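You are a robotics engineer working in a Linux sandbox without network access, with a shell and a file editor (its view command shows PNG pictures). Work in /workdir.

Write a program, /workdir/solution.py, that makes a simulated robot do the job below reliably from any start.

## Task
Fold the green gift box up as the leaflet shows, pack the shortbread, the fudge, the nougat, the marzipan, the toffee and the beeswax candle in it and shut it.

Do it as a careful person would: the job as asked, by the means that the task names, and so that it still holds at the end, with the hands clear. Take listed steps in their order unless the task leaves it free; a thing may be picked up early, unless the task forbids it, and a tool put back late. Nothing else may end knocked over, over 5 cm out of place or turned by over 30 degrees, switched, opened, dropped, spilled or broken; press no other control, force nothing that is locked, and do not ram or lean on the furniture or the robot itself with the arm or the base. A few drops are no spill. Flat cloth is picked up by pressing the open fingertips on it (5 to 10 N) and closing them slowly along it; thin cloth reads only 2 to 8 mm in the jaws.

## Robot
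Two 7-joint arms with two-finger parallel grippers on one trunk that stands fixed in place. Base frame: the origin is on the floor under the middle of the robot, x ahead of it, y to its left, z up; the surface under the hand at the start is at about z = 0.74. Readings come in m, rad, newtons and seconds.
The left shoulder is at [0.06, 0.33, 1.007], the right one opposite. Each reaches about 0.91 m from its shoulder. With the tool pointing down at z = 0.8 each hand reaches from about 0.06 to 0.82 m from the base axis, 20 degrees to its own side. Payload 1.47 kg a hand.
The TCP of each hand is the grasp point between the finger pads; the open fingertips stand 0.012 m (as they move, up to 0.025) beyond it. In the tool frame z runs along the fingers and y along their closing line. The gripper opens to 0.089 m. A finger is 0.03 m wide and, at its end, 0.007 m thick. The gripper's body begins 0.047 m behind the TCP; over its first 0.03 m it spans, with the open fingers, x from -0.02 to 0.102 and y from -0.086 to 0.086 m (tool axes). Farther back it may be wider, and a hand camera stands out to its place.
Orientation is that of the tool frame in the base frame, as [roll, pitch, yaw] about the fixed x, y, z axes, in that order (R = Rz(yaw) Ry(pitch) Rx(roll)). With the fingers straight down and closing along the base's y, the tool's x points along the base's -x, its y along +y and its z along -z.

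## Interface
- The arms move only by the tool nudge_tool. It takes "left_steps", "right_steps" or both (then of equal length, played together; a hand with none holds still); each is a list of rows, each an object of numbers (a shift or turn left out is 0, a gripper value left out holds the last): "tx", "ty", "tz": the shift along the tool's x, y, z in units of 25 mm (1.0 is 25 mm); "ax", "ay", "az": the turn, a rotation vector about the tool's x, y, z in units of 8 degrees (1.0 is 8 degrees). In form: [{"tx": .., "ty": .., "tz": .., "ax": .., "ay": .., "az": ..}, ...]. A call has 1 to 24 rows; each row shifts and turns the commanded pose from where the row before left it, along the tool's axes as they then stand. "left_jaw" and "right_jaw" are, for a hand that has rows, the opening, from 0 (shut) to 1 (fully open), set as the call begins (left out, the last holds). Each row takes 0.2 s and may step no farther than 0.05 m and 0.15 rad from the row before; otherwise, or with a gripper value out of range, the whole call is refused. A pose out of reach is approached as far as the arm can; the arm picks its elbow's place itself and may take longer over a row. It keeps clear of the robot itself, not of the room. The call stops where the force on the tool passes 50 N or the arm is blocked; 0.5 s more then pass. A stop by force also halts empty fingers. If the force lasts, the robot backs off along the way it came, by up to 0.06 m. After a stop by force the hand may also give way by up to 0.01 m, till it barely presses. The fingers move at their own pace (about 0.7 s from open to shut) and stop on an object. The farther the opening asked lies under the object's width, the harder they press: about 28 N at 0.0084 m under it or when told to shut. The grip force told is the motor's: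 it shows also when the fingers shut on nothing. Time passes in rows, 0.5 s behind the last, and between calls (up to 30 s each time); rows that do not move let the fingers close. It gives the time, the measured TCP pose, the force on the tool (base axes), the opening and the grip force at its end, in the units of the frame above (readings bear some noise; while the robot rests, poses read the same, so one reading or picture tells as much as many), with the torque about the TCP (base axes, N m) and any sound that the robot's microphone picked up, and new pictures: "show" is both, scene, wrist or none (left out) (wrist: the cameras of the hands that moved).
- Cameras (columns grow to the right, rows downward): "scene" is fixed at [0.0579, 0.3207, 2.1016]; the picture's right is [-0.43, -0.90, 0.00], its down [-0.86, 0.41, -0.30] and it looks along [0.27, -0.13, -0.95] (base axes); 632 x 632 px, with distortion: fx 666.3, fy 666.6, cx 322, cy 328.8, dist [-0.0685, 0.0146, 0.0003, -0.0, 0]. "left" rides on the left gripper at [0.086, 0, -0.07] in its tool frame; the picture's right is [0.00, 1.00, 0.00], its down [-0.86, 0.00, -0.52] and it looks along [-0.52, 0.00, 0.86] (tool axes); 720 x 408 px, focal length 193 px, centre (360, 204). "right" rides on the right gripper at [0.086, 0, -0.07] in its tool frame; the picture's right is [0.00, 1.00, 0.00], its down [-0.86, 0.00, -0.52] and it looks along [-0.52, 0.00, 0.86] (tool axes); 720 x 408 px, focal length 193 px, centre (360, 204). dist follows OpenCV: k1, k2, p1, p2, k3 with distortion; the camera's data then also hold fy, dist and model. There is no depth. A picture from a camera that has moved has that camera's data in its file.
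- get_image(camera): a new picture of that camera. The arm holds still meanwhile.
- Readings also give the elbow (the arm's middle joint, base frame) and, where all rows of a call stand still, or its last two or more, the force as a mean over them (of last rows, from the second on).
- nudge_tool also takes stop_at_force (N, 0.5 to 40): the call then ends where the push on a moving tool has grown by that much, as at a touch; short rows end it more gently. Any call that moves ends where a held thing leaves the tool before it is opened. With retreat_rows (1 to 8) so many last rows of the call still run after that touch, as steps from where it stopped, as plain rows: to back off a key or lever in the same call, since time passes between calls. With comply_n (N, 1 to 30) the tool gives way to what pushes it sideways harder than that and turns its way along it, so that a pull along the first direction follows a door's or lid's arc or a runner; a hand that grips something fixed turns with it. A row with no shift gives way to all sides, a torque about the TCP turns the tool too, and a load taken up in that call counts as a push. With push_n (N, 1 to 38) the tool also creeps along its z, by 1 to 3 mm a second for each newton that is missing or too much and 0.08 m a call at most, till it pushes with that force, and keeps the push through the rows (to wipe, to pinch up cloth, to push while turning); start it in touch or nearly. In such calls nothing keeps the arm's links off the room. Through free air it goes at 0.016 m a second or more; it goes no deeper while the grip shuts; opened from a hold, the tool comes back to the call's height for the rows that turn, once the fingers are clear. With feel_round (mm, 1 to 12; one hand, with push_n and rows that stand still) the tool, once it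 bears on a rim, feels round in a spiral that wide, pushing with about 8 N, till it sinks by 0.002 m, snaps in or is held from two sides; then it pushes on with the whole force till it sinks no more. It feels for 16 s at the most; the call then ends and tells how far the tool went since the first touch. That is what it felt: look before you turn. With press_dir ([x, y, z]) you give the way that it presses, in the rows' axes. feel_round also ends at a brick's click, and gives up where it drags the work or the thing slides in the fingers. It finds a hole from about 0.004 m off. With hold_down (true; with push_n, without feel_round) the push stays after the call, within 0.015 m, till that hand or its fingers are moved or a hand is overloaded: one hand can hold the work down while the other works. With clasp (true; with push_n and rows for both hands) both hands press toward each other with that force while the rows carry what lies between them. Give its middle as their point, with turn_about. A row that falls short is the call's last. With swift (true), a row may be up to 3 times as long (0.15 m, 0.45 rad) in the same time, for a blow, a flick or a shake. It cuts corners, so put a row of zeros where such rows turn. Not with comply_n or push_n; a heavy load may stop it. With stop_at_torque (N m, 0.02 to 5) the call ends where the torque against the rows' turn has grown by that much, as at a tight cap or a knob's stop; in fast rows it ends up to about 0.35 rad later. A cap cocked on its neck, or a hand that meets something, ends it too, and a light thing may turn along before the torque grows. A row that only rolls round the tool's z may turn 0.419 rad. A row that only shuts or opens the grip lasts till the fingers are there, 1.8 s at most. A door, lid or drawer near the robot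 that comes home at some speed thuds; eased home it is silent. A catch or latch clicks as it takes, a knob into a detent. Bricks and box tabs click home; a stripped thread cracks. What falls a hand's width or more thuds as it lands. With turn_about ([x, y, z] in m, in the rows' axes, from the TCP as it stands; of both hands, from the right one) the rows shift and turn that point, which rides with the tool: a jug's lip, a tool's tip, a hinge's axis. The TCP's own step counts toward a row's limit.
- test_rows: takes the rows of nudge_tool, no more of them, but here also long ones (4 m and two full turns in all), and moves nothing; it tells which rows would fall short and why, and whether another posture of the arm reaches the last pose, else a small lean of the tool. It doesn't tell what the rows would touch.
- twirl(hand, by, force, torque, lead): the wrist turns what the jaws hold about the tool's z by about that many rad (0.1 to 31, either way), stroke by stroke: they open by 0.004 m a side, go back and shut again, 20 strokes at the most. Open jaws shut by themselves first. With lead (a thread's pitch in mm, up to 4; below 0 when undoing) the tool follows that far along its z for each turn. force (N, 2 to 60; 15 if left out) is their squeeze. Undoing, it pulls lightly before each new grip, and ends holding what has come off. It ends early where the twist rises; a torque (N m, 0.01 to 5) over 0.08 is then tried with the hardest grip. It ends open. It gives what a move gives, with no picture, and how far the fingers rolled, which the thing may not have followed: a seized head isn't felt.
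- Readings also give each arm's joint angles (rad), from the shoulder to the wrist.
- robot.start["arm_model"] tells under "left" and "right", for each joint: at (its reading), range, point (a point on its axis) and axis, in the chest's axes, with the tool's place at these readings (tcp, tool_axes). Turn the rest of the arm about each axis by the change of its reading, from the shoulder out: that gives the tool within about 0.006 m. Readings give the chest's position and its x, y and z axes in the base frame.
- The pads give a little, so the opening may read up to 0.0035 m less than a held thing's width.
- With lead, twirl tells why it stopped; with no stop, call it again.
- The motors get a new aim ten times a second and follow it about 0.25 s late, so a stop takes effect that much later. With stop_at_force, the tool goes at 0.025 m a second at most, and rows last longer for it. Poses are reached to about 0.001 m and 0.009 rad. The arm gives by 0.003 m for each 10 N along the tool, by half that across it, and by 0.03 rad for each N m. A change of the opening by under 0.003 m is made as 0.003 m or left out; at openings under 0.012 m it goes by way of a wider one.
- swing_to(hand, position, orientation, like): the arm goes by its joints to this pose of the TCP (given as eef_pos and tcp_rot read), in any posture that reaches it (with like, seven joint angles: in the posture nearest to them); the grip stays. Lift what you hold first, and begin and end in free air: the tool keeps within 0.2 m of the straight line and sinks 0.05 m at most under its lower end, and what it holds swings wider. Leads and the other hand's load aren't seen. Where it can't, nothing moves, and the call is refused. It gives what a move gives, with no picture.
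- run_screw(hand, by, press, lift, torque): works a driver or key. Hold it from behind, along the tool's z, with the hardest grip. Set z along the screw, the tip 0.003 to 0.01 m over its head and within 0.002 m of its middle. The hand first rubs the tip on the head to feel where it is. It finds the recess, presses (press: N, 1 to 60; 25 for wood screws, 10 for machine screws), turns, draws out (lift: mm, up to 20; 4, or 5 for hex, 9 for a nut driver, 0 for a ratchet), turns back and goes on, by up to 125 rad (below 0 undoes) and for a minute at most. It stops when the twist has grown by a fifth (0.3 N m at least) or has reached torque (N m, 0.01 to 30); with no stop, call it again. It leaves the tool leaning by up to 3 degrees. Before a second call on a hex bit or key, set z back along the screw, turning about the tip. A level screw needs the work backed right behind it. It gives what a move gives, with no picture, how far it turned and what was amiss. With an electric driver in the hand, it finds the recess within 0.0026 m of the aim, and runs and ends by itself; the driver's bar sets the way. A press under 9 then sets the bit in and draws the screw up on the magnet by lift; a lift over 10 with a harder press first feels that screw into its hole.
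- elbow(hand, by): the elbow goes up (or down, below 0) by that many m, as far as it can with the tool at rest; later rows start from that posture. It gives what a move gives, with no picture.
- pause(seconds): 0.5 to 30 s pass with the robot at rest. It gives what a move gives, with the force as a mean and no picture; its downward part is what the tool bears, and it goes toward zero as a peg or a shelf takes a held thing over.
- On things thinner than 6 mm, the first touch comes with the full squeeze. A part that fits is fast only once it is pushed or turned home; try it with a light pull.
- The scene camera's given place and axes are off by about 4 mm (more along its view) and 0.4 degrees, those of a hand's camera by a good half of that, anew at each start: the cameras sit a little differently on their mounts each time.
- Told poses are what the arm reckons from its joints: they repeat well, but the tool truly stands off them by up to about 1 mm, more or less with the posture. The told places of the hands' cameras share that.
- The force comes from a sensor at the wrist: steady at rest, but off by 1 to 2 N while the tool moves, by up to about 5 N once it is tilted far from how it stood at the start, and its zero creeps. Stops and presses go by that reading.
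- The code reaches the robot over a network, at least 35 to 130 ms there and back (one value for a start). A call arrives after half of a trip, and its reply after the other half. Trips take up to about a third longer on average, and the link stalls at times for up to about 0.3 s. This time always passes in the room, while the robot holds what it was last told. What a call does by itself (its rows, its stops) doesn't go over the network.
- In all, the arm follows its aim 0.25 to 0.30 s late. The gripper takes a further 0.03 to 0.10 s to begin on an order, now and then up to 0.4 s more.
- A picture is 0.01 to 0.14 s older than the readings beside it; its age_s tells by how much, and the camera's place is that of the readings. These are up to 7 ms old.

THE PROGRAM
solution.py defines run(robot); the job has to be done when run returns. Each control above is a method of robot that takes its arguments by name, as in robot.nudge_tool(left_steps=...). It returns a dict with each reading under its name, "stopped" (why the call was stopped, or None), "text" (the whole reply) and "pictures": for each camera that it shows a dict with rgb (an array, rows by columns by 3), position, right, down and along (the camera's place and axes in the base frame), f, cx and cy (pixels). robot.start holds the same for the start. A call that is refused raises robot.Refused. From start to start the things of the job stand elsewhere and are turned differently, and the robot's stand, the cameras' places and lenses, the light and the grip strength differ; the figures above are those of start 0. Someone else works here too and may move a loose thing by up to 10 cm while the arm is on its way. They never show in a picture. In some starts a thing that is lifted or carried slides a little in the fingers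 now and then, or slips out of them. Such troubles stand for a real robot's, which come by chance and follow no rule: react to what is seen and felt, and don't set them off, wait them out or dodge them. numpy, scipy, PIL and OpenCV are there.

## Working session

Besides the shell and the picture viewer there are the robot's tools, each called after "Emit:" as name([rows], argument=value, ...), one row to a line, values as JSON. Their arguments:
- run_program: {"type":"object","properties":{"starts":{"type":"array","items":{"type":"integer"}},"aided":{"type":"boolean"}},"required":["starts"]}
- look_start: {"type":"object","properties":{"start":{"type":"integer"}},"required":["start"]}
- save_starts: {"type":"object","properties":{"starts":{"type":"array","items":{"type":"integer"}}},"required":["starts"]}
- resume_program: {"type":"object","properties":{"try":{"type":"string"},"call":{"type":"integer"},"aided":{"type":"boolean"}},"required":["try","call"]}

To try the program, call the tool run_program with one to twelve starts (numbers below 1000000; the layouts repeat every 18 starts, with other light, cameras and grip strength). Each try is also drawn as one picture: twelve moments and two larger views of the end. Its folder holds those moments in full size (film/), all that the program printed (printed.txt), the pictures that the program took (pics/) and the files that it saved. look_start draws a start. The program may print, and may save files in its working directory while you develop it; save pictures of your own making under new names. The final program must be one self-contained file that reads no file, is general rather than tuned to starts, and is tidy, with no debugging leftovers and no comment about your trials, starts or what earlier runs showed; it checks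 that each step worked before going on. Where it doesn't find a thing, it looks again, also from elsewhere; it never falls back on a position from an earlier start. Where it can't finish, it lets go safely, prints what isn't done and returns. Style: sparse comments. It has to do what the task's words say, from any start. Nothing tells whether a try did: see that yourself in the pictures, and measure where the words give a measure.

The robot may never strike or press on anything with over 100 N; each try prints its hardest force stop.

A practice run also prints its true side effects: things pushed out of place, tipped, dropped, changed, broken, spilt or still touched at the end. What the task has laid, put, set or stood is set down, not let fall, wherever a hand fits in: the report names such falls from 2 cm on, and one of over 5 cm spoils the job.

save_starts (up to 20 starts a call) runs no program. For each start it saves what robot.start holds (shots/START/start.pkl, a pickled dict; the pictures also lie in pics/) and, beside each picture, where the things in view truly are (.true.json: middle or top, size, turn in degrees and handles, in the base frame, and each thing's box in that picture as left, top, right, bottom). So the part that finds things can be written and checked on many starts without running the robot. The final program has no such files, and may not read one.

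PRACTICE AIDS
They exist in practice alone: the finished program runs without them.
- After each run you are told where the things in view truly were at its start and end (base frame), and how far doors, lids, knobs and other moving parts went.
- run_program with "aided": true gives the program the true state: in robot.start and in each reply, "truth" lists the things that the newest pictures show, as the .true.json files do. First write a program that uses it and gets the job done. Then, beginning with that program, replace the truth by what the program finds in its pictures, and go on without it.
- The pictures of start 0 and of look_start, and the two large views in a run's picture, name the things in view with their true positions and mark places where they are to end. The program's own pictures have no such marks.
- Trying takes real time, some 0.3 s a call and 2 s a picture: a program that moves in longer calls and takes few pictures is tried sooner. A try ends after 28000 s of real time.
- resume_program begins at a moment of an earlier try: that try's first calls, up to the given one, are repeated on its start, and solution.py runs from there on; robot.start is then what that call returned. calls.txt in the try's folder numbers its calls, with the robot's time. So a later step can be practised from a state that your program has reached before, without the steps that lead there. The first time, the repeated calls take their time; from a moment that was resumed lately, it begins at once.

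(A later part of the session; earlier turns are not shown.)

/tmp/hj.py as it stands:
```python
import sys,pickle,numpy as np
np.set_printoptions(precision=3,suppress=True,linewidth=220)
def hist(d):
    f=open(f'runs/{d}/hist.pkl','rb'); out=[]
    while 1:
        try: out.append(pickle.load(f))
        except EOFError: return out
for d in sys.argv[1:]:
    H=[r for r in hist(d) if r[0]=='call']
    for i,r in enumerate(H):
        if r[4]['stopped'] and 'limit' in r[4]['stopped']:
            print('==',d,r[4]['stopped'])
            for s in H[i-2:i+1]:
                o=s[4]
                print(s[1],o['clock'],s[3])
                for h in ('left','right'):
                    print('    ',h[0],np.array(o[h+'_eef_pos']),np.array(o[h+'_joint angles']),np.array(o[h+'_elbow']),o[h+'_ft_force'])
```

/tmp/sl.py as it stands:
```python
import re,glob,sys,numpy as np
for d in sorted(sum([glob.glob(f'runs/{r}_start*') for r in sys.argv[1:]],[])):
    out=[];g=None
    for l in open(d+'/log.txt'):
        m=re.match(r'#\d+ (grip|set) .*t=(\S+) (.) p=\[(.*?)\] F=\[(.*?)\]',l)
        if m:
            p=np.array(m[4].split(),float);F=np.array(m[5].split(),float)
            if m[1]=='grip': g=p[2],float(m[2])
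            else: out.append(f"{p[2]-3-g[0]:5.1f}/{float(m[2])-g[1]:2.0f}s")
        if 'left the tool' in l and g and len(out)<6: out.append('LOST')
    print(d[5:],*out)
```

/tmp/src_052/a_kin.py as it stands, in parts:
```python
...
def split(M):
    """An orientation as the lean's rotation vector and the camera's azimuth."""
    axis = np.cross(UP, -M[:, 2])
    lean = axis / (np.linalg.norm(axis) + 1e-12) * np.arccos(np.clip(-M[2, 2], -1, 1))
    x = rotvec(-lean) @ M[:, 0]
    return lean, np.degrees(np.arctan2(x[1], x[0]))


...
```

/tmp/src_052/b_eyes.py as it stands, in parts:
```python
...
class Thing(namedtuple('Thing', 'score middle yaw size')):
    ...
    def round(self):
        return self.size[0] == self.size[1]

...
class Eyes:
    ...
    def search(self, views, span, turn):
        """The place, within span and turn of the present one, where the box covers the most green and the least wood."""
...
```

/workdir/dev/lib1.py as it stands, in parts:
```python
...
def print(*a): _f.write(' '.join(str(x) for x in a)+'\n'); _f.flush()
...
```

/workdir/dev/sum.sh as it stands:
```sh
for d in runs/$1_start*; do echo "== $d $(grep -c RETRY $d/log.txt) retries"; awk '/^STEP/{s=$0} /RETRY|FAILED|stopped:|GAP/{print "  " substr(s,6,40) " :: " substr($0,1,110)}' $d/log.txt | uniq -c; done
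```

```bash
cd /workdir; sh dev/sum.sh 057 | cut -c1-260; python /tmp/hj.py 057; python /tmp/sl.py 057 | tail -40
```

```text
== runs/057_start100 1 retries
      1   packing the shortbread ('shortbread',) :: RETRY None
== runs/057_start120 0 retries
      1   packing the shortbread ('shortbread',) ::    stopped: stopped in row 8 (right hand): the force on the tool changed by as much as was asked; the commande
== runs/057_start121 0 retries
      1   locking the front wall () ::    stopped: stopped in row 4 (right hand): the held thing left the tool; the commanded pose is now the measure
      1   shutting the lid () ::    stopped: stopped in row 5 (left hand): the held thing left the tool; the commanded pose is now the measured
      1   shutting the lid () ::    stopped: stopped in row 3 (left hand): the held thing left the tool; the commanded pose is now the measured
== runs/057_start122 0 retries
== runs/057_start123 1 retries
      1   packing the shortbread ('shortbread',) :: RETRY None
      1   packing the nougat ('nougat',) ::    stopped: stopped in row 8 (right hand): the force on the tool changed by as much as was asked; the commande
      1   packing the beeswax candle ('beeswax can ::    stopped: stopped in row 8 (right hand): the force on the tool changed by as much as was asked; the commande
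== runs/057_start124 1 retries
      1   creasing the inner wall ('inner wall',) ::    stopped: stopped in row 2 (right hand): the force on the tool passed its limit at 72 N (the readings are fr
      1   creasing the inner wall ('inner wall',) :: RETRY stopped in row 2 (right hand): the force
      1   packing the marzipan ('marzipan',) ::    stopped: stopped in row 8 (right hand): the force on the tool changed by as much as was asked; the commande
== runs/057_start125 2 retries
      1   folding the far side ('far side',) :: RETRY None
      1   packing the nougat ('nougat',) :: RETRY None
      1   packing the nougat ('nougat',) ::    stopped: stopped in row 5 (right hand): the force on the tool changed by as much as was asked; the commande
      1   packing the marzipan ('marzipan',) ::    stopped: stopped in row 8 (right hand): the force on the tool changed by as much as was asked; the commande
      1   shutting the lid () ::    stopped: stopped in row 13 (left hand): the held thing left the tool; the commanded pose is now the measure
== runs/057_start128 1 retries
      1   folding the near wing ('near wing',) :: RETRY None
      1   packing the fudge ('fudge',) ::    stopped: stopped in row 8 (right hand): the force on the tool changed by as much as was asked; the commande
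== runs/057_start129 0 retries
      1   locking the front wall () ::    stopped: stopped in row 2 (right hand): the held thing left the tool; the commanded pose is now the measure
      1   packing the shortbread ('shortbread',) ::    stopped: stopped in row 8 (right hand): the force on the tool changed by as much as was asked; the commande
      1   shutting the lid () ::    stopped: stopped in row 13 (left hand): the held thing left the tool; the commanded pose is now the measure
== runs/057_start136 0 retries
      1   locking the front wall () ::    stopped: stopped in row 7 (left hand): the force on the tool passed its limit at 50 N (the readings are fro
      1   locking the front wall () ::    stopped: stopped in row 2 (right hand): the held thing left the tool; the commanded pose is now the measure
      1   shutting the lid () ::    stopped: stopped in row 13 (left hand): the held thing left the tool; the commanded pose is now the measure
== runs/057_start143 1 retries
      1   folding the near side ('near side',) :: RETRY None
      1   locking the front wall () ::    stopped: stopped in row 4 (right hand): the held thing left the tool; the commanded pose is now the measure
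      1   packing the nougat ('nougat',) ::    stopped: stopped in row 6 (right hand): the force on the tool changed by as much as was asked; the commande
      1   packing the marzipan ('marzipan',) ::    stopped: stopped in row 8 (right hand): the force on the tool changed by as much as was asked; the commande
== runs/057_start92 0 retries
      1   locking the front wall () ::    stopped: stopped in row 2 (right hand): the held thing left the tool; the commanded pose is now the measure
      1   packing the shortbread ('shortbread',) ::    stopped: stopped in row 8 (right hand): the force on the tool changed by as much as was asked; the commande
      1   shutting the lid () ::    stopped: stopped in row 5 (left hand): the held thing left the tool; the commanded pose is now the measured
      1   shutting the lid () ::    stopped: stopped in row 13 (left hand): the held thing left the tool; the commanded pose is now the measure
057_start100   0.0/ 8s   0.1/ 9s   0.4/10s   0.1/ 9s  -0.0/10s   0.3/10s
057_start120  -0.0/ 9s  -0.1/10s   0.0/ 9s   0.1/ 9s   0.2/10s  -0.1/ 8s
057_start121   0.2/13s  -0.1/10s   0.1/ 9s   0.1/16s  -0.1/14s   0.3/ 9s
057_start122   0.4/ 8s  -0.1/ 8s  -0.2/ 9s   0.6/10s   0.6/ 8s   0.0/10s
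057_start123   0.3/10s   0.5/10s   0.1/11s   0.0/11s   0.5/13s   5.6/10s
057_start124   0.2/ 8s   0.3/ 9s   1.0/ 9s   0.3/10s   0.3/10s   0.2/ 9s
057_start125   0.1/ 9s  -0.0/ 9s  18.7/ 9s   0.4/34s  -0.2/ 8s  -0.1/ 9s
057_start128   0.3/14s   0.4/10s   1.0/ 9s   0.2/10s  -0.1/ 8s   0.8/ 9s
057_start129   0.6/11s   0.7/ 9s   1.4/10s   0.8/ 9s   0.6/12s   1.1/10s
057_start136   0.2/10s  -0.0/10s   0.0/12s   0.7/10s  -0.3/11s   0.1/11s
057_start143  -0.1/ 8s  -0.6/ 9s  16.9/ 8s   2.0/10s   0.9/ 9s  -0.1/11s
057_start92  -0.1/16s   0.2/10s   1.0/10s   0.6/10s   0.2/ 8s  -0.2/ 9sTraceback (most recent call last):
  File "/tmp/hj.py", line 9, in <module>
    H=[r for r in hist(d) if r[0]=='call']
                  ~~~~^^^
  File "/tmp/hj.py", line 4, in hist
    f=open(f'runs/{d}/hist.pkl','rb'); out=[]
FileNotFoundError: [Errno 2] No such file or directory: 'runs/057/hist.pkl'
```

```bash
cd /workdir; grep -n -B14 -A14 "stopped: .*force" runs/057_start124/log.txt | cut -c1-260 | head -90
```

```text
80-arrange left score 1.00 cost 0.05 0.15 moves 2 hold (-0.06, -0.115, 0.003) -90.0 [25. -0.  0.]
81-resync [ 0.7 -1.3 -1.7] [ 0.002  0.002 -0.   ]
82-#126 see () t=189.6 agree=[248.  24.] d=[-1.4 -0.2  0.1] err [-0.6 -0.8  0.2] ns=79 nfe=83 nbe=86? fs=81 ffe=-32 fbe=90
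83-#128 hold t=192.6 r p=[ -60.4 -115.1    1.9] F=[ 1.5  0.6 20. ]  
84-#130 see () t=192.6 agree=[195.  24.] d=[ 0.5  0.4 -0.1] err [-0.  -0.4  0.1] ns=79 nfe=83 nbe=86? fs=81 ffe=-32 fbe=90
85-ear 1 -1 90.0 [ 0. 10. -0.]
86-#132 ear t=197.8 l p=[ 69.9 -38.9  20.3] F=[-0.7 -0.2  0.2]  
87-#135 see ('far front ear', 'far side') t=200.3 agree=[168.  24.] d=[ 0.7  0.6 -0. ] err [0.7 0.2 0. ] ns=79 nfe=83 nbe=90(-4) fs=76 ffe=82 fbe=92?
88-STEP creasing the inner wall ('inner wall',)
89-arrange right score 1.00 cost 0.00 0.15 moves 2 hold (0, 0.05, 0.003) 90.0 [-25.   0.   0.]
90-#140 see () t=208.3 agree=[206.  27.] d=[-0.3 -0.6  0.2] err [ 0.4 -0.4  0.2] ns=80? nfe=83 nbe=90 fs=77? ffe=82 fbe=90
91-#142 hold t=211.4 l p=[ 0.5 50.7  2.7] F=[-0.2 -0.3 30.1]  
92-#144 see () t=211.4 agree=[137.  38.] d=[-0.1  0.1 -0. ] err [ 0.3 -0.2  0.2] ns=79 nfe=85? nbe=90 fs=76 ffe=83? fbe=90(-3)
93-   | stops so far: 1, the hardest at 72 N
94:   stopped: stopped in row 2 (right hand): the force on the tool passed its limit at 72 N (the readings are from after the stop); the commanded pose is now the me
95-RETRY stopped in row 2 (right hand): the force
96-#149 see ('inner wall',) t=219.2 agree=[267.  35.] d=[ 0.3 -0.5 -0.1] err [ 0.6 -0.8  0. ] iw=0 ns=79 nfe=83 nbe=90 fs=77? ffe=83? fbe=90(-3)
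97-arrange right score 1.00 cost 0.00 0.15 moves 2 hold (0, 0.05, 0.003) 90.0 [-25.   0.   0.]
98-#153 see () t=223.5 agree=[209.  32.] d=[0.1 0.6 0.1] err [ 0.7 -0.1  0.2] iw=-0 ns=81? nfe=83 nbe=90 fs=77? ffe=82 fbe=90
99-#155 hold t=226.5 l p=[ 0.5 49.2  2.9] F=[ 0.5 -0.6 29.8]  
100-#157 see () t=226.5 agree=[144.  36.] d=[ 0.1  0.1 -0. ] err [-0.1  0.   0.1] iw=-0 ns=79 nfe=83? nbe=90 fs=76 ffe=83? fbe=90
101-#159 in t=229.4 r p=[   0.5 -176.5    0.5] F=[-1.  -3.6  2.3]  
102-#160 in t=230.7 r p=[   1.  -175.2    0.2] F=[ -3.  -13.4   3.4]  
103-#161 a42 t=232.3 r p=[   1.8 -164.3   28. ] F=[ -1.  -14.3   4.5]  
104-#162 a72 t=233.5 r p=[   1.6 -139.4   46.3] F=[-0.4 -7.9 11.9]  
105-#165 over t=239.7 r p=[   0.4 -109.7   22.5] F=[-0.4 -4.4  1.6]  
106-#169 see ('inner wall',) t=243.2 agree=[153.  30.] d=[0.4 2.4 0.3] err [0.2 0.4 0.4] wt=6 iw=66 ns=79 nfe=82? nbe=90 fs=76 ffe=83? fbe=90
107-STEP raising the front wall ()
108-arrange right score 1.00 cost 0.00 0.00 moves 1 hold (0, 0.05, 0.003) 90.0 [-25.   0.   0.]
--
259-STEP packing the marzipan ('marzipan',)
260-arrange right score 1.00 cost 0.04 0 moves 1 -140.0
261-straighten right [ 0.57 -0.14 -0.32  2.3  -0.05  0.99  2.64]
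262-arrange right score 1.00 cost 0.04 0 moves 1 -140.0
263-#412 spot2 marzipan 0.80 local [ -42.1 -286.5    0. ] 4.0 err [-0.3  0.3] 0 tilt 0 z [0.74, 0.759]
264-#412 spot2 toffee 0.82 local [  88.8 -143.6    0. ] 0 err [-1.3  0.3] -36 tilt 0 z [0.74, 0.759]
265-#412 spot2 candle 0.87 local [  17.3 -133.8    0. ] 0 err [0.7 2.3] 56 tilt 0 z [0.74, 0.761]
266-arrange right score 1.00 cost 0.60 0 moves 1 -1.0
267-#414 spot1 marzipan 0.82 local [ -41.2 -287.6    0. ] 4.0 err [ 0.7 -0.7] 0 tilt 0 z [0.74, 0.759]
268-#416 spot1 marzipan 0.71 local [ -41.2 -287.6    0. ] 4.0 err [ 0.7 -0.7] 0 tilt 0 z [0.74, 0.759]
269-#418 grip 0.028 0.028 18.7 t=631.1 r p=[ -41.2 -287.4    3. ] F=[ 0.4  0.5 -0.4]  
270-arrange right score 1.00 cost 0.00 0 moves 1 -90.0
271-#422 see () t=636.0 agree=[142.  29.] d=[1.2 0.7 0.4] err [-0.1 -0.  -0. ] fw=89 wt=88 iw=91(+7) bw=39? tuck=38? ns=89 nfe=90 nbe=85(+7) nwg=96? fs=89 ffe=90 fbe=89 fwg=96?
272-   | stops so far: 1, the hardest at 72 N
273:   stopped: stopped in row 8 (right hand): the force on the tool changed by as much as was asked; the commanded pose now lies on the row's line, as far along as t
274-#424 set 0.028 18.9 t=640.8 r p=[  2.4 -30.    6.3] F=[-0.  -0.1  0.9]  
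275-#427 spot1 marzipan 0.78 local [  2.3 -27.    3. ] 94.0 err [-0.5  3.2] -1 tilt 0 z [0.743, 0.762]
276-STEP packing the toffee ('toffee',)
277-arrange right score 1.00 cost 0.00 0 moves 1 -170.0
278-arrange right score 1.00 cost 0.18 0 moves 1 -170.0
279-#432 spot2 toffee 0.84 local [  86.7 -145.1    0. ] 0 err [-1.1 -0. ] -36 tilt 0 z [0.74, 0.759]
280-#432 spot2 candle 0.82 local [  14.1 -136.8    0. ] 0 err [-0.1 -0. ] 56 tilt 0 z [0.74, 0.761]
281-arrange right score 1.00 cost 0.98 0 moves 1 175.0
282-#434 spot1 toffee 0.87 local [  86.8 -144.1    0. ] 0 err [-1.1  1. ] -36 tilt 0 z [0.74, 0.759]
283-#436 spot1 toffee 0.82 local [  86.8 -144.1    0. ] 0 err [-1.1  1. ] -36 tilt 0 z [0.74, 0.759]
284-#438 grip 0.043 0.0428 18.8 t=664.7 r p=[  87.8 -143.5    5.4] F=[-0.1  0.2  0.2]  
285-arrange right score 1.00 cost 0.00 0 moves 1 90.0
286-#442 see () t=669.5 agree=[128.   6.] d=[ 0.8 -6.8  0.1] err [ 0.7 -6.8  0.1] fw=89(+9) wt=88 iw=91(+7) bw=38 tuck=35(+6)? ns=89 nfe=90 nbe=85(+7) nwg=96? fs=89 ffe=90 fbe=87? fwg=96?
287-#444 set 0.0428 18.5 t=674.2 r p=[-49.6 -31.5   8.7] F=[-0.3  0.1  0.2]  
```

```bash
cd /workdir; cat /tmp/h.py; python /tmp/h.py 057_start124 136 162 right; sed -n 140,150p runs/057_start124/calls.txt | cut -c1-700; grep -n "^rise" runs/057_start*/log.txt
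```

```text
import sys,pickle,numpy as np
from scipy.spatial.transform import Rotation as Rot
np.set_printoptions(precision=4,suppress=True,linewidth=200)
def hist(d):
    f=open(f'runs/{d}/hist.pkl','rb'); out=[]
    while 1:
        try: out.append(pickle.load(f))
        except EOFError: return out
d,a,b,h=sys.argv[1],int(sys.argv[2]),int(sys.argv[3]),sys.argv[4]
for r in hist(d):
    if r[0]=='call' and a<=r[1]<=b:
        o=r[4]; M=Rot.from_euler('xyz',o[h+'_tcp_rot']).as_matrix()
        print(r[1],r[2],{k:(np.round(v,2) if not isinstance(v,str) else v) for k,v in r[3].items()},o['clock'],o[h+'_eef_pos'],'y_z',round(M[2,1],3),'x_z',round(M[2,0],3),'w',o[h+'_gripper_width'],o[h+'_finger_force'],o[h+'_ft_force'],(o['stopped'] or '')[:40])
136 nudge_tool {} 202.5 [0.4669, 0.0901, 0.8324] y_z -0.0 x_z -0.423 w 0.0 23.2 [-0.1, 0.5, -0.2] 
137 nudge_tool {'left_jaw': np.float64(0.0)} 204.7 [0.4669, 0.0904, 0.8325] y_z -0.0 x_z -0.423 w 0.0 22.3 [-0.1, -0.1, 0.0] 
138 nudge_tool {'right_jaw': np.float64(0.62)} 208.3 [0.5326, 0.0527, 0.8272] y_z -0.122 x_z -0.0 w 0.0552 0.0 [0.1, 0.2, 0.3] 
141 nudge_tool {} 209.6 [0.5328, 0.0525, 0.8272] y_z -0.122 x_z -0.0 w 0.0552 0.1 [0.1, 0.2, -0.1] 
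142 nudge_tool {} 211.4 [0.5324, 0.0523, 0.8275] y_z -0.122 x_z -0.0 w 0.0552 0.1 [0.0, 0.0, 0.0] 
145 nudge_tool {} 212.8 [0.5325, 0.0534, 0.78] y_z -0.118 x_z -0.002 w 0.0552 0.2 [-0.1, 0.0, 0.9] stopped in row 2 (right hand): the force
146 nudge_tool {'right_jaw': np.float64(0.79)} 216.0 [0.5149, 0.0232, 0.8869] y_z -0.12 x_z 0.0 w 0.07 0.0 [-0.1, 0.1, -0.1] 
147 nudge_tool {'left_jaw': np.float64(0.0)} 219.2 [0.5154, 0.0232, 0.887] y_z -0.118 x_z -0.002 w 0.07 0.1 [0.3, 0.3, -0.3] 
150 nudge_tool {'left_jaw': np.float64(0.0)} 221.5 [0.5153, 0.023, 0.887] y_z -0.118 x_z -0.002 w 0.07 0.0 [0.3, 0.2, -0.6] 
151 nudge_tool {'right_jaw': np.float64(0.62)} 223.5 [0.5334, 0.0517, 0.8263] y_z -0.123 x_z -0.002 w 0.0552 0.1 [-0.1, 0.1, -0.2] 
154 nudge_tool {} 224.7 [0.5335, 0.0518, 0.8268] y_z -0.125 x_z -0.0 w 0.0552 0.1 [0.1, 0.0, -0.1] 
155 nudge_tool {} 226.5 [0.5332, 0.0517, 0.8271] y_z -0.125 x_z -0.0 w 0.0552 0.1 [0.1, 0.0, 0.1] 
158 nudge_tool {} 227.8 [0.5334, 0.053, 0.7727] y_z -0.125 x_z -0.0 w 0.0552 0.0 [-0.4, 0.4, 0.0] 
159 nudge_tool {} 229.4 [0.5338, 0.0581, 0.7673] y_z -0.12 x_z -0.0 w 0.056 2.2 [-1.0, -3.3, 2.3] 
160 nudge_tool {'push_n': np.int64(16), 'press_dir': array([ 0.  , -0.99,  0.12])} 230.7 [0.5342, 0.0599, 0.7666] y_z -0.104 x_z -0.004 w 0.0577 7.9 [-2.0, -13.2, 3.4] 
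161 nudge_tool {'push_n': np.int64(15), 'press_dir': array([ 0.  , -0.92,  0.39])} 232.3 [0.5338, 0.0708, 0.7943] y_z -0.102 x_z -0.002 w 0.058 8.2 [0.1, -13.9, 4.5] 
162 nudge_tool {'push_n': np.int64(15), 'press_dir': array([ 0.  , -0.55,  0.83])} 233.5 [0.5306, 0.0953, 0.8129] y_z -0.111 x_z 0.007 w 0.0571 5.6 [0.0, -7.5, 11.9] 
140 208.4 s get_image
141 209.6 s nudge_tool
142 211.4 s nudge_tool
143 211.4 s get_image
144 211.5 s get_image
145 212.8 s nudge_tool
146 216.0 s nudge_tool
147 219.2 s nudge_tool
148 219.3 s get_image
149 219.3 s get_image
150 221.5 s nudge_tool
runs/057_start100/log.txt:16:rise left -0.00014136441284109654
runs/057_start100/log.txt:21:rise right 0.00015843394779333246
runs/057_start120/log.txt:16:rise left 0.00035860897160997244
runs/057_start120/log.txt:21:rise right 5.855799745422023e-05
runs/057_start121/log.txt:16:rise left 0.00015858912681474295
runs/057_start121/log.txt:21:rise right -0.00014136441284109654
runs/057_start122/log.txt:17:rise left 5.856025440828831e-05
runs/057_start122/log.txt:22:rise right 5.856025440828831e-05
runs/057_start123/log.txt:16:rise left 5.860897161000548e-05
runs/057_start123/log.txt:21:rise right -0.00034150064204810067
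runs/057_start124/log.txt:16:rise left 0.00035856025440825527
runs/057_start124/log.txt:21:rise right -0.0017413910283900183
runs/057_start125/log.txt:18:rise left -4.143974559170068e-05
runs/057_start125/log.txt:23:rise right -4.1566052206645516e-05
runs/057_start128/log.txt:18:rise left 0.0003586355871588484
runs/057_start128/log.txt:23:rise right -0.0009417410760234305
runs/057_start129/log.txt:16:rise left 0.00015860897160999447
runs/057_start129/log.txt:21:rise right -0.001441517335257572
runs/057_start136/log.txt:16:rise left 0.00015841410299808093
runs/057_start136/log.txt:21:rise right 5.843394779334347e-05
runs/057_start143/log.txt:18:rise left 0.00035848266474234084
runs/057_start143/log.txt:23:rise right 0.0014583730516526147
runs/057_start92/log.txt:18:rise left 0.0002585602544082663
runs/057_start92/log.txt:23:rise right 0.0001585602544082773
```

```bash
cd /workdir; grep -h "passed its limit" runs/05[0-7]_start*/log.txt | cut -c1-130 | sort | uniq -c; grep -l "passed its limit" runs/05[0-7]_start*/log.txt; cat /tmp/hj.py
```

```text
      1    stopped: stopped in row 2 (right hand): the force on the tool passed its limit at 72 N (the readings are from after the stop); 
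      2    stopped: stopped in row 3 (left hand): the force on the tool passed its limit at 50 N (the readings are from after the stop); t
      4    stopped: stopped in row 4 (left hand): the force on the tool passed its limit at 50 N (the readings are from after the stop); t
      2    stopped: stopped in row 4 (right hand): the force on the tool passed its limit at 50 N (the readings are from after the stop); 
      1    stopped: stopped in row 5 (left hand): the force on the tool passed its limit at 50 N (the readings are from after the stop); t
      1    stopped: stopped in row 5 (left hand): the force on the tool passed its limit at 54 N (the readings are from after the stop); t
      1    stopped: stopped in row 6 (left hand): the force on the tool passed its limit at 50 N (the readings are from after the stop); t
      1    stopped: stopped in row 7 (left hand): the force on the tool passed its limit at 50 N (the readings are from after the stop); t
      1    stopped: stopped in row 8 (left hand): the force on the tool passed its limit at 50 N (the readings are from after the stop); t
runs/052_start64/log.txt
runs/052_start74/log.txt
runs/052_start75/log.txt
runs/052_start89/log.txt
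runs/056_start110/log.txt
runs/056_start92/log.txt
runs/057_start124/log.txt
runs/057_start136/log.txt
import sys,pickle,numpy as np
np.set_printoptions(precision=3,suppress=True,linewidth=220)
def hist(d):
    f=open(f'runs/{d}/hist.pkl','rb'); out=[]
    while 1:
        try: out.append(pickle.load(f))
        except EOFError: return out
for d in sys.argv[1:]:
    H=[r for r in hist(d) if r[0]=='call']
    for i,r in enumerate(H):
        if r[4]['stopped'] and 'limit' in r[4]['stopped']:
            print('==',d,r[4]['stopped'])
            for s in H[i-2:i+1]:
                o=s[4]
                print(s[1],o['clock'],s[3])
                for h in ('left','right'):
                    print('    ',h[0],np.array(o[h+'_eef_pos']),np.array(o[h+'_joint angles']),np.array(o[h+'_elbow']),o[h+'_ft_force'])
```

```bash
cd /workdir; for f in runs/0[345]*_start*/log.txt; do awk -v F=$f '/^STEP/{s=$0} /passed its limit at/{match($0,/at [0-9]+ N/); n=substr($0,RSTART+3,RLENGTH-5)+0; if(n>54) print F, s, "|", prev2, "|", substr($0,1,95)} {prev2=substr(prev,1,40); prev=$0}' $f; done | cut -c1-260; ls runs | grep -c "^0[45]"; grep -n "g.move(" src/*.py | grep -v "step=0.0[01]" | cut -c1-200
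```

```text
runs/034_start3/log.txt  | #22 push (90, 84, 0.125) t=408.4 l p=[   |    stopped: stopped in row 1 (left hand): the force on the tool passed its limit at 57 N (the r
runs/038_start7/log.txt STEP locking the front wall () |    | the left upper arm leant on somethi |    stopped: stopped in row 15 (right hand): the force on the tool passed its limit at 58 N (the
runs/040_start21/log.txt STEP creasing the back wall () | #232 see () t=347.0 agree=[178.  19.] d= |    stopped: stopped in row 5 (left hand): the force on the tool passed its limit at 68 N (the r
runs/040_start26/log.txt STEP shutting the lid () | #478 tucked t=759.2 r p=[  0.8 -79.2  53 |    stopped: stopped in row 17 (right hand): the force on the tool passed its limit at 63 N (the
runs/046_start65/log.txt STEP creasing the back wall () | #412 hold t=656.9 l p=[ -0.2 112.4   0.6 |    stopped: stopped in row 17 (left hand): the force on the tool passed its limit at 70 N (the 
runs/057_start124/log.txt STEP creasing the inner wall ('inner wall',) | #144 see () t=211.4 agree=[137.  38.] d= |    stopped: stopped in row 2 (right hand): the force on the tool passed its limit at 72 N (the 
83
src/d_bench.py:91:        g.move({h: [(np.maximum(p, V(-9, -9, 1.07)), M)] for h, (p, M) in g.cmd.items()})
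src/d_bench.py:245:            g.move({h: [raised(pose, 0.04), raised(pose, 0.006)]})
src/d_bench.py:261:            self.g.move({h: [pose, raised(pose, 0.004), raised(pose, 0.06)]})
src/d_bench.py:326:        g.move({h: [raised(path[0], 0.035), path[0]]}, step=0.02)
src/d_bench.py:331:        g.move({h: [raised(path[-1], 0.06)]})
src/e_job.py:69:            g.move({h: [g.shifted(h, x - path[0]) for x in path[1:]]}, push_n=force, press_dir=inward((now + goal) / 2 - 5))
src/e_job.py:75:            g.move({h: [self.P(hinge + o * (length + 0.004) + 0.005 * UP, M, tip)]})
src/e_job.py:79:            g.move({h: [g.shifted(h, 0.0003 * k * UP) for k in range(1, 4)]}, push_n=force + 1, press_dir=inward(rest))
src/e_job.py:123:        g.move({h: [self.P(p + (length + 0.011) * UP, M)] * 2 + [self.P(p + 0.01 * UP, M, V(lowest(M)[0], 0, TIP[2]))]}, jaw={h: 0}, step=0.02)
src/e_job.py:160:        g.move({h: [at(-58)]}, step=0.025)
src/e_job.py:163:        g.move({h: [at(a) for a in (140, 115, 90, 72)] + [raised(at(72), 0.06)] * 2}, step=0.02)
src/e_job.py:180:        g.move({R: [grasp(cam, skew, first)]}, step=0.02)
src/e_job.py:210:        g.move({R: way[:2]})
src/e_job.py:223:        g.move({R: [g.shifted(R, 0.085 * UP)] * 2})
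src/e_job.py:248:        g.move({L: [raised(pose, 0.008)]})
src/e_job.py:265:        g.move({L: [pose, raised(pose, 0.05)]})
src/e_job.py:288:        g.move({R: [at(M, first, 0.008), at(M, first, 0.002)]}, step=0.02)
src/e_job.py:291:        g.move({R: [bear(a) for a in np.linspace(first, 91, 20)]})
src/e_job.py:294:        g.move({R: [at(M, a, -0.001) for a in (80, 65, 50)] + [at(M, 45, 0.02)] + [raised(at(M, 45, 0.02), 0.04)] * 2}, step=0.02)
src/e_job.py:311:        g.move({h: [at(M, 0)] + [at(M, 0, 0.06)] * 2})
src/e_job.py:397:            if g.move({h: [pose] * 2}, step=step, stop_at_force=8):
src/e_job.py:409:        carried = (not g.move({h: [g.shifted(h, 0.065 * UP)]}, step=0.02) and self.holds(h)
src/e_job.py:414:        g.move({h: [(V(*p[:2], TABLE + 0.11), M)] * 2}, step=0.02)
src/e_job.py:428:        g.move({R: way.keys[2:3] * 2 + way.keys[3:] * 2}, step=0.02)
src/e_job.py:442:        if g.move({h: self.entry(place)}, step=0.03):
src/e_job.py:469:        g.move({L: swing(N)[:2]}, step=0.02)
```

```bash
cd /workdir; cat > /tmp/se.py <<'E'
import sys,glob,re,numpy as np
for run in sys.argv[1:]:
    E=[];A=[]
    for f in sorted(glob.glob(f'runs/{run}_start*/log.txt')):
        st=''
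        for l in open(f):
            if l.startswith('STEP'): st=l
            if 'packing' in st and ' see ' in l:
                m=re.search(r'agree=\[([^\]]*)\].*err \[([^\]]*)\]',l)
                if not m: continue
                e=np.array(m.group(2).split(),float);E.append(e);A.append(np.array(m.group(1).split(),float))
                if np.abs(e[:2]).max()>2.5: print(f[5:18],st.split()[3],l.strip()[:200])
    E=np.array(E);A=np.array(A);print(run,len(E),'rms',np.sqrt((E**2).mean(0)).round(2),'max',np.abs(E).max(0),'agree min',A[:,0].min(),'ratio min',(A[:,0]/np.maximum(20,A[:,1])).min())
E
python /tmp/se.py 052 056 057; for s in 125 143; do grep -A28 "STEP packing the nougat" runs/057_start$s/log.txt | cut -c1-170; echo; done
```

```text
052_start64/l shortbread #392 see () t=632.0 agree=[99. 15.] d=[-1.5 -1.8 -0.1] err [-3.  -1.2  0.2] base=0 fw=89 wt=86 iw=93(+5) bw=36 lid=5(-5)? tuck=53? ns=90 nfe=90 nbe=89 nwg=94(+4) fs=91? ffe=90? fbe=90? fwg=101(-4)?
052_start64/l nougat #435 see () t=709.6 agree=[101.  26.] d=[-1.3  1.4  0. ] err [-3.   0.3  0.3] base=1 fw=89 wt=86 iw=93(+5) bw=36 lid=-1? tuck=53? ns=92? nfe=90? nbe=86? nwg=100? fs=90 ffe=90 fbe=91 fwg=94
052_start74/l fudge #416 see () t=665.7 agree=[98. 14.] d=[-0.5 -3.7 -0.2] err [-0.6 -2.6 -0.1] fw=89 wt=88(-5) iw=92(+6) bw=39 tuck=38? ns=90(+4) nfe=90? nbe=87 nwg=97? fs=90 ffe=90? fbe=89 fwg=97?
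052_start74/l nougat #438 see () t=707.4 agree=[113.  20.] d=[ 1.5 -0.5  0.2] err [ 0.9 -3.1  0. ] fw=89(+4) wt=88(-5) iw=92(+6) bw=39 tuck=37? ns=94? nfe=90? nbe=87(-3) nwg=100? fs=90 ffe=90 fbe=86? fwg=94
052_start74/l toffee #479 see () t=783.5 agree=[108.  22.] d=[-1.3 -0.1 -0.1] err [-2.6  0.9  0.1] fw=89 wt=88(-5) iw=92(+6) bw=39 tuck=34? ns=90(+6) nfe=90 nbe=87 nwg=99? fs=89? ffe=90 fbe=90? fwg=97?
052_start75/l shortbread #364 see () t=538.6 agree=[95.  4.] d=[-0.8 -3.3 -0.2] err [-1.2 -4.6 -0.5] base=0 fw=89 wt=87 iw=92(+6) bw=38 tuck=44? ns=90 nfe=90 nbe=88 nwg=91(+3) fs=91? ffe=90? fbe=88? fwg=99?
052_start75/l marzipan #439 see () t=677.4 agree=[50. 30.] d=[ 1.9 -8.8  0. ] err [  1.  -10.6  -0.4] base=0 fw=89 wt=87 iw=92(+6) bw=39? tuck=39? ns=90 nfe=90 nbe=87? nwg=93? fs=90 ffe=90 fbe=89 fwg=98?
052_start78/l nougat #398 see () t=640.0 agree=[119.  22.] d=[-0.1 -2.  -0. ] err [-1.4 -4.  -0.1] fw=89(+4) wt=90 iw=89(+9) bw=38 tuck=54? ns=90? nfe=90? nbe=88(-5) nwg=95? fs=90 ffe=90? fbe=90 fwg=95
052_start78/l toffee #440 see () t=718.2 agree=[123.  24.] d=[-1.1  0.3 -0.1] err [-3.   0.3 -0.3] fw=89 wt=90 iw=89(+9) bw=38 tuck=52? ns=90(+4) nfe=90 nbe=88 nwg=97? fs=90 ffe=90? fbe=87? fwg=99?
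052_start88/l shortbread #341 see () t=527.1 agree=[142.  19.] d=[ 0.3 -1.7  0.3] err [-0.7 -2.9 -0.2] fw=89 wt=88 iw=91(+7) bw=38 tuck=41? ns=89 nfe=90 nbe=89(+4) nwg=94 fs=89? ffe=90? fbe=89 fwg=96?
052_start88/l nougat #384 see () t=613.4 agree=[137.  23.] d=[ 1.5 -6.1  0.1] err [ 1.  -5.8 -0.1] fw=89(+5) wt=88 iw=91(+7) bw=38 tuck=38? ns=90? nfe=90? nbe=89(-3) nwg=99? fs=89 ffe=90 fbe=89 fwg=101?
052_start89/l shortbread #496 see () t=699.9 agree=[122.  21.] d=[-2.2 -0.3  0.1] err [-3.1  0.6  0.3] base=0 fw=89 wt=88(-4) iw=91(+12) bw=38(+7) lid=-10? tuck=44? ns=89(+5) nfe=90 nbe=89 nwg=98(+7) fs=89? ffe=90? fbe=88? fw
052 74 rms [1.32 1.98 0.3 ] max [ 3.1 10.6  0.7] agree min 50.0 ratio min 1.6666666666666667
056_start102/ shortbread #359 see () t=546.8 agree=[105.  19.] d=[-1.1 -4.  -0.3] err [-1.7 -3.4  0.2] base=0 fw=89(+4) wt=88(-3) iw=91(+7) bw=38 tuck=46(-7)? ns=89(+3) nfe=90 nbe=89 nwg=94(+5) fs=90? ffe=90? fbe=87? fwg=101(
056_start102/ nougat #399 see () t=620.5 agree=[108.  33.] d=[-1.6 -1.1 -0.1] err [-2.7 -1.   0.3] base=0 fw=89 wt=88 iw=91(+7) bw=38 tuck=37(-3)? ns=93? nfe=90? nbe=88? nwg=100? fs=89 ffe=90 fbe=89(-3) fwg=94
056_start105/ nougat #391 see () t=595.6 agree=[114.   5.] d=[-1.2  0.  -0.1] err [-3.  -0.6 -0.6] fw=89 wt=88 iw=91(+5) bw=38 tuck=39? ns=90? nfe=90? nbe=85 nwg=98? fs=89 ffe=90 fbe=88 fwg=97?
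056_start105/ marzipan #411 see () t=627.1 agree=[103.   4.] d=[ 0.3  0.6 -0. ] err [-2.8 -0.  -0.6] fw=89 wt=88 iw=91(+5) bw=39? tuck=38? ns=89 nfe=90 nbe=84? nwg=98? fs=89 ffe=90 fbe=88 fwg=97?
056_start105/ toffee #433 see () t=667.0 agree=[90. 16.] d=[-0.5  1.7  0.1] err [-3.3  1.7 -0.5] fw=89(-3) wt=88 iw=91(+5) bw=38 tuck=37? ns=89(+4) nfe=90 nbe=85 nwg=98? fs=88? ffe=90 fbe=89? fwg=97?
056_start105/ beeswax #454 see () t=706.2 agree=[102.  26.] d=[ 0.7  0.2 -0.1] err [-2.6  1.8 -0.6] fw=89 wt=88 iw=91(+5) bw=38 tuck=36? ns=94? nfe=90 nbe=85? nwg=98? fs=89 ffe=90 fbe=88 fwg=97?
056_start91/l shortbread #344 see () t=535.1 agree=[114.  11.] d=[-0.3 -3.2 -0. ] err [-1.6 -3.4 -0. ] base=0 fw=89 wt=88 iw=92(+6) bw=38 tuck=42(-5)? ns=89 nfe=90 nbe=89 nwg=94(+4) fs=89? ffe=90? fbe=88? fwg=96?
056_start91/l fudge #365 see () t=574.5 agree=[112.  17.] d=[ 0.3  0.8 -0. ] err [-1.3 -2.6 -0.1] base=0 fw=89 wt=88 iw=92(+6) bw=38 tuck=37? ns=89 nfe=90? nbe=89 nwg=98? fs=89 ffe=90? fbe=89(-3) fwg=95?
056_start91/l marzipan #412 see () t=658.7 agree=[115.   9.] d=[-0.4  0.2 -0.1] err [-2.6 -0.5 -0.1] base=-0 fw=89 wt=88 iw=92(+6) bw=39? tuck=33? ns=89(+3) nfe=90 nbe=89 nwg=99? fs=89 ffe=90 fbe=89(-3) fwg=95?
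056_start91/l beeswax #452 see () t=721.1 agree=[118.  28.] d=[-1.8  1.9 -0. ] err [-3.3  1.5 -0.1] base=0 fw=89 wt=88 iw=92(+6) bw=38 tuck=29? ns=89(+3) nfe=90 nbe=87? nwg=100? fs=89 ffe=90 fbe=89 fwg=95?
056_start99/l fudge #364 see () t=551.2 agree=[116.  14.] d=[-1.8 -3.3 -0.2] err [-2.3 -3.7 -0. ] fw=89(+4) wt=89(-3) iw=90(+8) bw=38 tuck=38(+4)? ns=89 nfe=90? nbe=88(-3) nwg=97? fs=89 ffe=90 fbe=88(-4) fwg=95?
056_start99/l nougat #383 see () t=579.4 agree=[129.  22.] d=[ 1.2 -1.6  0.1] err [-1.1 -5.3  0.1] fw=89(+6) wt=89(-3) iw=90(+8) bw=38 tuck=42? ns=89? nfe=90? nbe=88(-6) nwg=96? fs=89 ffe=90 fbe=88(-4) fwg=94
056_start99/l toffee #422 see () t=641.5 agree=[144.  23.] d=[-3.9  1.  -0.3] err [-3.3  0.8  0.2] fw=89 wt=89(-3) iw=90(+8) bw=38 tuck=38? ns=89(+4) nfe=90 nbe=88 nwg=98? fs=89(-5) ffe=90 fbe=87? fwg=96?
056 72 rms [1.44 1.31 0.26] max [3.3 5.3 0.6] agree min 74.0 ratio min 2.1777777777777776
057_start100/ toffee #433 see () t=675.3 agree=[62.  9.] d=[-0.5 -4.7 -0.6] err [-0.1 -3.2 -0.5] fw=89 wt=88 iw=91(+7) bw=41? tuck=48? ns=89 nfe=90 nbe=88 nwg=99? fs=89(-4) ffe=90(-5) fbe=85? fwg=105?
057_start120/ shortbread #356 see () t=511.9 agree=[79. 26.] d=[-4.8 -5.8 -1.5] err [-5.8 -6.1 -1.4] base=0 fw=89(-5) wt=88(-4) iw=91(+13) bw=39? tuck=46(-5)? ns=89(+7) nfe=90 nbe=88 nwg=97? fs=89 ffe=90 fbe=88? fwg=95?
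057_start120/ fudge #376 see () t=547.8 agree=[69. 12.] d=[-0.3  2.1  1. ] err [-4.  -3.9 -0.4] base=2 fw=89(+6) wt=88(-4) iw=91(+13) bw=38? tuck=42(-5)? ns=89(+8) nfe=90 nbe=88 nwg=98? fs=89(-4) ffe=90 fbe=88? fwg=95?
057_start120/ nougat #397 see () t=587.7 agree=[93. 27.] d=[ 4.  -0.3  1. ] err [-0.1 -4.2  0.5] base=1 fw=89 wt=88(-4) iw=91(+13) bw=39? tuck=36(-4)? ns=89(+5) nfe=90 nbe=88? nwg=98? fs=89 ffe=90 fbe=89 fwg=95?
057_start120/ marzipan #417 see () t=616.1 agree=[66. 21.] d=[-0.6 -0.1 -0.2] err [-0.7 -4.3  0.3] base=2 fw=89 wt=88(-4) iw=91(+13) bw=40? tuck=32? ns=89(+4) nfe=90 nbe=88 nwg=98? fs=89(+4) ffe=90 fbe=88? fwg=95?
057_start120/ toffee #438 see () t=658.2 agree=[77. 24.] d=[-0.5 -0.4 -0.2] err [-1.1 -4.7  0.1] base=2 fw=89 wt=88(-4) iw=91(+13) bw=40? tuck=30? ns=89(+4) nfe=90 nbe=88 nwg=98? fs=89(+4) ffe=90 fbe=88? fwg=94?
057_start120/ beeswax #458 see () t=686.7 agree=[78. 18.] d=[0.4 2.  0.4] err [-0.8 -2.7  0.5] base=2 fw=89 wt=88(-4) iw=91(+13) bw=40? tuck=29? ns=89(+4) nfe=90 nbe=88? nwg=100? fs=89 ffe=90 fbe=89 fwg=94?
057_start121/ fudge #367 see () t=559.0 agree=[96. 12.] d=[ 1.  -6.8 -0.4] err [ 1.1 -7.2 -0.2] base=0 fw=89(+9) wt=88 iw=92(+6) bw=40? tuck=53 ns=89 nfe=90 nbe=87? nwg=94? fs=89 ffe=90 fbe=88? fwg=96?
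057_start121/ nougat #386 see () t=587.5 agree=[85.  6.] d=[-0.6 -0.3 -0.1] err [ 0.5 -7.5 -0.3] base=1 fw=89(+10) wt=88 iw=92(+6) bw=39? tuck=51? ns=89(+5) nfe=90 nbe=87? nwg=94? fs=89 ffe=90 fbe=89 fwg=95?
057_start121/ marzipan #406 see () t=620.9 agree=[93. 65.] d=[-0.2  3.1  0.4] err [ 0.3 -4.5  0.1] base=1 fw=89(+11) wt=88 iw=92(+6) bw=38? tuck=53(-6) ns=89(+5) nfe=90 nbe=87? nwg=94? fs=89(+4) ffe=90 fbe=88? fwg=95?
057_start122/ toffee #435 see () t=652.8 agree=[122.  10.] d=[ 0.1 -7.5 -0.7] err [-0.4 -6.4 -0.4] fw=89(+7) wt=87 iw=92(+6) bw=38 tuck=54(-21) ns=89(+3) nfe=90 nbe=85 nwg=99? fs=89 ffe=90? fbe=88? fwg=97?
057_start122/ beeswax #454 see () t=681.1 agree=[112.   6.] d=[ 0.4 -1.5  0. ] err [ 0.  -7.9 -0.3] fw=89(+10) wt=87 iw=92(+6) bw=40? tuck=54(-17) ns=89(+3) nfe=90 nbe=86? nwg=99? fs=89 ffe=89(+4)? fbe=88 fwg=97?
057_start123/ fudge #382 see () t=586.4 agree=[64.  1.] d=[-1.  -4.1 -0.5] err [-1.  -4.5 -0.1] base=0 fw=89(+7) wt=88 iw=91(+7) bw=39? tuck=44? ns=89(+3) nfe=90 nbe=88? nwg=99? fs=89(-3) ffe=90 fbe=88 fwg=95?
057_start123/ beeswax #465 see () t=741.3 agree=[41. 11.] d=[-3.2  2.  -0.6] err [-4.1  0.1 -0.7] base=1 fw=89 wt=88 iw=91(+7) bw=39? tuck=38? ns=89(+4) nfe=90 nbe=88? nwg=99? fs=89 ffe=90 fbe=88 fwg=95?
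057_start124/ fudge #380 see () t=555.6 agree=[135.   5.] d=[-0.4 -6.9 -0.5] err [ 0.3 -6.1  0. ] fw=89(+8) wt=88 iw=91(+7) bw=40? tuck=32(+8)? ns=89 nfe=90 nbe=85(+7) nwg=96? fs=89 ffe=90 fbe=89 fwg=96?
057_start124/ toffee #442 see () t=669.5 agree=[128.   6.] d=[ 0.8 -6.8  0.1] err [ 0.7 -6.8  0.1] fw=89(+9) wt=88 iw=91(+7) bw=38 tuck=35(+6)? ns=89 nfe=90 nbe=85(+7) nwg=96? fs=89 ffe=90 fbe=87? fwg=96?
057_start124/ beeswax #461 see () t=698.0 agree=[132.   5.] d=[0.3 0.8 0.1] err [ 1.  -6.   0.2] fw=89(+9) wt=88 iw=91(+7) bw=37? tuck=52(-10) ns=89 nfe=90 nbe=92? nwg=96? fs=89 ffe=90 fbe=89 fwg=96?
057_start125/ beeswax #492 see () t=788.5 agree=[217.  48.] d=[-0.5 -2.1 -0.2] err [ 0.1 -3.2  0.3] base=1 fw=89(+5) wt=88(+8) iw=91 bw=33? lid=-0 tuck=53 ns=92? nfe=90 nbe=90? nwg=95? fs=91 ffe=90 fbe=87? fwg=94?
057_start128/ marzipan #407 see () t=649.4 agree=[97.  2.] d=[-0.1 -2.4 -0.1] err [-1.2 -2.6 -0.3] base=-0 fw=89(+4) wt=88 iw=91(+7) bw=38? tuck=54(-10) ns=89(+4) nfe=90 nbe=86? nwg=102? fs=89 ffe=90 fbe=89? fwg=96?
057_start128/ toffee #428 see () t=689.8 agree=[87.  2.] d=[ 0.1 -1.4 -0.1] err [-1.1 -4.  -0.4] base=0 fw=89(+5) wt=88 iw=91(+7) bw=38? tuck=54(-10) ns=89(+3) nfe=90 nbe=86? nwg=102? fs=89 ffe=90 fbe=89? fwg=95?
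057_start143/ beeswax #477 see () t=728.7 agree=[82.  2.] d=[ 2.  -4.6  0.2] err [ 2.  -3.3  0.4] fw=89 wt=88 iw=91(+7) bw=36? tuck=39(+3)? ns=89(-4) nfe=90(-5) nbe=90? nwg=93? fs=91 ffe=90 fbe=88 fwg=92?
057_start92/l fudge #365 see () t=593.0 agree=[83. 35.] d=[ 1.2 -1.1  0.4] err [-0.4 -2.8  0.1] base=1 fw=89 wt=87 iw=92(+6) bw=39? tuck=53(-11) ns=89 nfe=90 nbe=87? nwg=95? fs=89 ffe=90 fbe=89? fwg=97?
057_start92/l toffee #428 see () t=716.3 agree=[82.  3.] d=[ 0.4 -3.3 -0.1] err [-0.6 -4.2 -0.2] base=1 fw=89(+6) wt=87 iw=92(+6) bw=39? tuck=53(-13) ns=89(+4) nfe=90 nbe=87? nwg=95? fs=89 ffe=90 fbe=89? fwg=97?
057_start92/l beeswax #447 see () t=746.1 agree=[78. 13.] d=[ 0.8 -1.3  0.1] err [ 0.1 -5.5 -0.1] base=1 fw=89(+8) wt=87 iw=92(+6) bw=39? tuck=53(-11) ns=89(+5) nfe=90 nbe=87? nwg=95? fs=89 ffe=90 fbe=89? fwg=97?
057 74 rms [1.27 3.   0.35] max [5.8 7.9 1.4] agree min 41.0 ratio min 1.4307692307692308
STEP packing the nougat ('nougat',)
arrange right score 1.00 cost 0.04 0 moves 1 -140.0
arrange right score 1.00 cost 0.18 0 moves 1 -170.0
#406 spot2 nougat 0.83 local [  90.  -241.4    0. ] 62.0 err [0.1 0.3] 0 tilt 0 z [0.74, 0.76]
#406 spot2 marzipan 0.79 local [ -66.9 -114.8    0. ] 170.0 err [-0.9  1.3] -2 tilt 0 z [0.74, 0.759]
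#406 spot2 toffee 0.67 local [-108.6 -312.     0. ] 0 err [0.1 1.3] 19 tilt 0 z [0.74, 0.759]
#406 spot2 candle 0.91 local [ -27.1 -202.4    0. ] 0 err [-0.9  0.3] 40 tilt 0 z [0.74, 0.761]
arrange right score 1.00 cost 1.41 0 moves 1 -33.0
#409 spot1 nougat 0.83 local [  89.1 -240.3    0. ] 62.0 err [-0.9  1.3] 0 tilt 0 z [0.74, 0.76]
#411 spot1 nougat 0.01 local [  79.2 -215.4    0. ] 88.0 err [-11.9 -44.7] 28 tilt 0 z [0.74, 0.76]
RETRY None
arrange right score 1.00 cost 0.04 0 moves 1 -140.0
arrange right score 1.00 cost 0.26 0 moves 1 160.0
#416 spot2 nougat 0.81 local [  94.9 -171.6    0. ] 60.0 err [0.1 0.3] 0 tilt 0 z [0.74, 0.76]
#416 spot2 marzipan 0.74 local [ -66.9 -114.8    0. ] 170.0 err [-0.9  1.3] -2 tilt 0 z [0.74, 0.759]
#416 spot2 toffee 0.70 local [-109.7 -312.9    0. ] 0 err [-0.9  0.3] 19 tilt 0 z [0.74, 0.759]
#416 spot2 candle 0.87 local [ -27.2 -203.4    0. ] 0 err [-0.9 -0.7] 40 tilt 0 z [0.74, 0.761]
arrange right score 1.00 cost 1.58 0 moves 1 -35.0
#419 spot1 nougat 0.85 local [  95.  -170.6    0. ] 60.0 err [0.1 1.3] 0 tilt 0 z [0.74, 0.76]
#421 spot1 nougat 0.84 local [  95.  -170.6    0. ] 60.0 err [0.1 1.3] 0 tilt 0 z [0.74, 0.76]
#423 grip 0.058 0.0564 12.7 t=661.4 r p=[  87.  -166.1    4.7] F=[-0.3  0.   0.1]  
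straighten right [ 1.03  0.31 -0.37  2.14 -0.38  0.62  1.5 ]
arrange right score 1.00 cost 0.00 0 moves 1 -0.0
#428 see () t=666.2 agree=[98. 25.] d=[-0.1  0.2 -0. ] err [ 1.   1.5 -0.2] fw=89 wt=88 iw=91(+7) bw=41? tuck=52? ns=89 nfe=90 nbe=89? nwg=99? fs=89 ffe=90 fbe=89 fwg=99?
   stopped: stopped in row 5 (right hand): the force on the tool changed by as much as was asked; the commanded pose now lies on the row's line, as far along as t
#430 set 0.0564 12.4 t=670.5 r p=[43.  31.3 26.4] F=[0.  0.5 0.2]  
#433 spot1 nougat 0.93 local [50.1 31.2  3. ] 94.0 err [-1.7  0.8] -1 tilt 0 z [0.743, 0.763]
STEP packing the marzipan ('marzipan',)
arrange right score 1.00 cost 0.00 0 moves 1 -170.0

STEP packing the nougat ('nougat',)
arrange right score 1.00 cost 0.04 0 moves 1 -140.0
arrange right score 1.00 cost 0.18 0 moves 1 -170.0
resync [-0.  -0.6  2.1] [-0.004  0.002  0.002]
#404 spot2 nougat 0.80 local [  84.7 -235.4    0. ] 62.0 err [ 0.1 -0.4] 0 tilt 0 z [0.74, 0.76]
#404 spot2 marzipan 0.81 local [ -73.9 -109.5    0. ] 170.0 err [-1.9  0.6] -2 tilt 0 z [0.74, 0.759]
#404 spot2 toffee 0.68 local [-115.7 -307.8    0. ] 0 err [-1.9 -0.4] 19 tilt 0 z [0.74, 0.759]
#404 spot2 candle 0.88 local [ -33.7 -197.     0. ] 0 err [-1.9 -0.4] 40 tilt 0 z [0.74, 0.761]
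arrange right score 1.00 cost 1.40 0 moves 1 -33.0
#407 spot1 nougat 0.86 local [  83.8 -234.3    0. ] 62.0 err [-0.9  0.6] 0 tilt 0 z [0.74, 0.76]
#409 spot1 nougat 0.88 local [  83.8 -234.3    0. ] 62.0 err [-0.9  0.6] 0 tilt 0 z [0.74, 0.76]
#411 grip 0.058 0.0568 10.9 t=625.3 r p=[  76.7 -228.7    4.2] F=[-0.1 -0.3 -0.3]  
arrange right score 1.00 cost 0.00 0 moves 1 0.0
#415 see () t=628.9 agree=[140.  16.] d=[-1.4 -0.1  0. ] err [-1.3 -0.5  0.6] fw=89 wt=88 iw=91(+7) bw=38? tuck=35? ns=89 nfe=90 nbe=90? nwg=95? fs=89 ffe=90 fbe=89 fwg=9
   stopped: stopped in row 6 (right hand): the force on the tool changed by as much as was asked; the commanded pose now lies on the row's line, as far along as t
#417 set 0.0568 11.2 t=633.2 r p=[42.8 32.1 24.1] F=[-0.5  0.5  1.2]  
#420 spot1 nougat 0.92 local [51.2 32.1  3. ] 96.0 err [-0.8 -0.5] 1 tilt 0 z [0.743, 0.763]
STEP packing the marzipan ('marzipan',)
arrange right score 1.00 cost 0.00 0 moves 1 -170.0
arrange right score 1.00 cost 0.00 0 moves 1 -170.0
#425 spot2 marzipan 0.80 local [ -70.1 -110.8    0. ] 172.0 err [ 0.7 -0.5] 0 tilt 0 z [0.74, 0.759]
#425 spot2 toffee 0.80 local [-112.1 -310.     0. ] 0 err [ 0.7 -2.5] 19 tilt 0 z [0.74, 0.759]
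#425 spot2 candle 0.85 local [ -29.  -199.3    0. ] 0 err [ 1.7 -2.5] 40 tilt 0 z [0.74, 0.761]
arrange right score 1.00 cost 0.73 0 moves 1 -13.0
#428 spot1 marzipan 0.89 local [ -72.1 -111.6    0. ] 174.0 err [-1.3 -1.5] 2 tilt 0 z [0.74, 0.759]
#430 spot1 marzipan 0.86 local [ -72.1 -111.6    0. ] 172.0 err [-1.3 -1.5] 0 tilt 0 z [0.74, 0.759]
#432 grip 0.028 0.0293 18.2 t=660.3 r p=[ -72.8 -111.6    8.4] F=[-0.  -0.1  0.8]  
arrange right score 1.00 cost 0.00 0 moves 1 -90.0
resync [-0.6 -1.1  1.9] [-0.002 -0.    -0.005]
```

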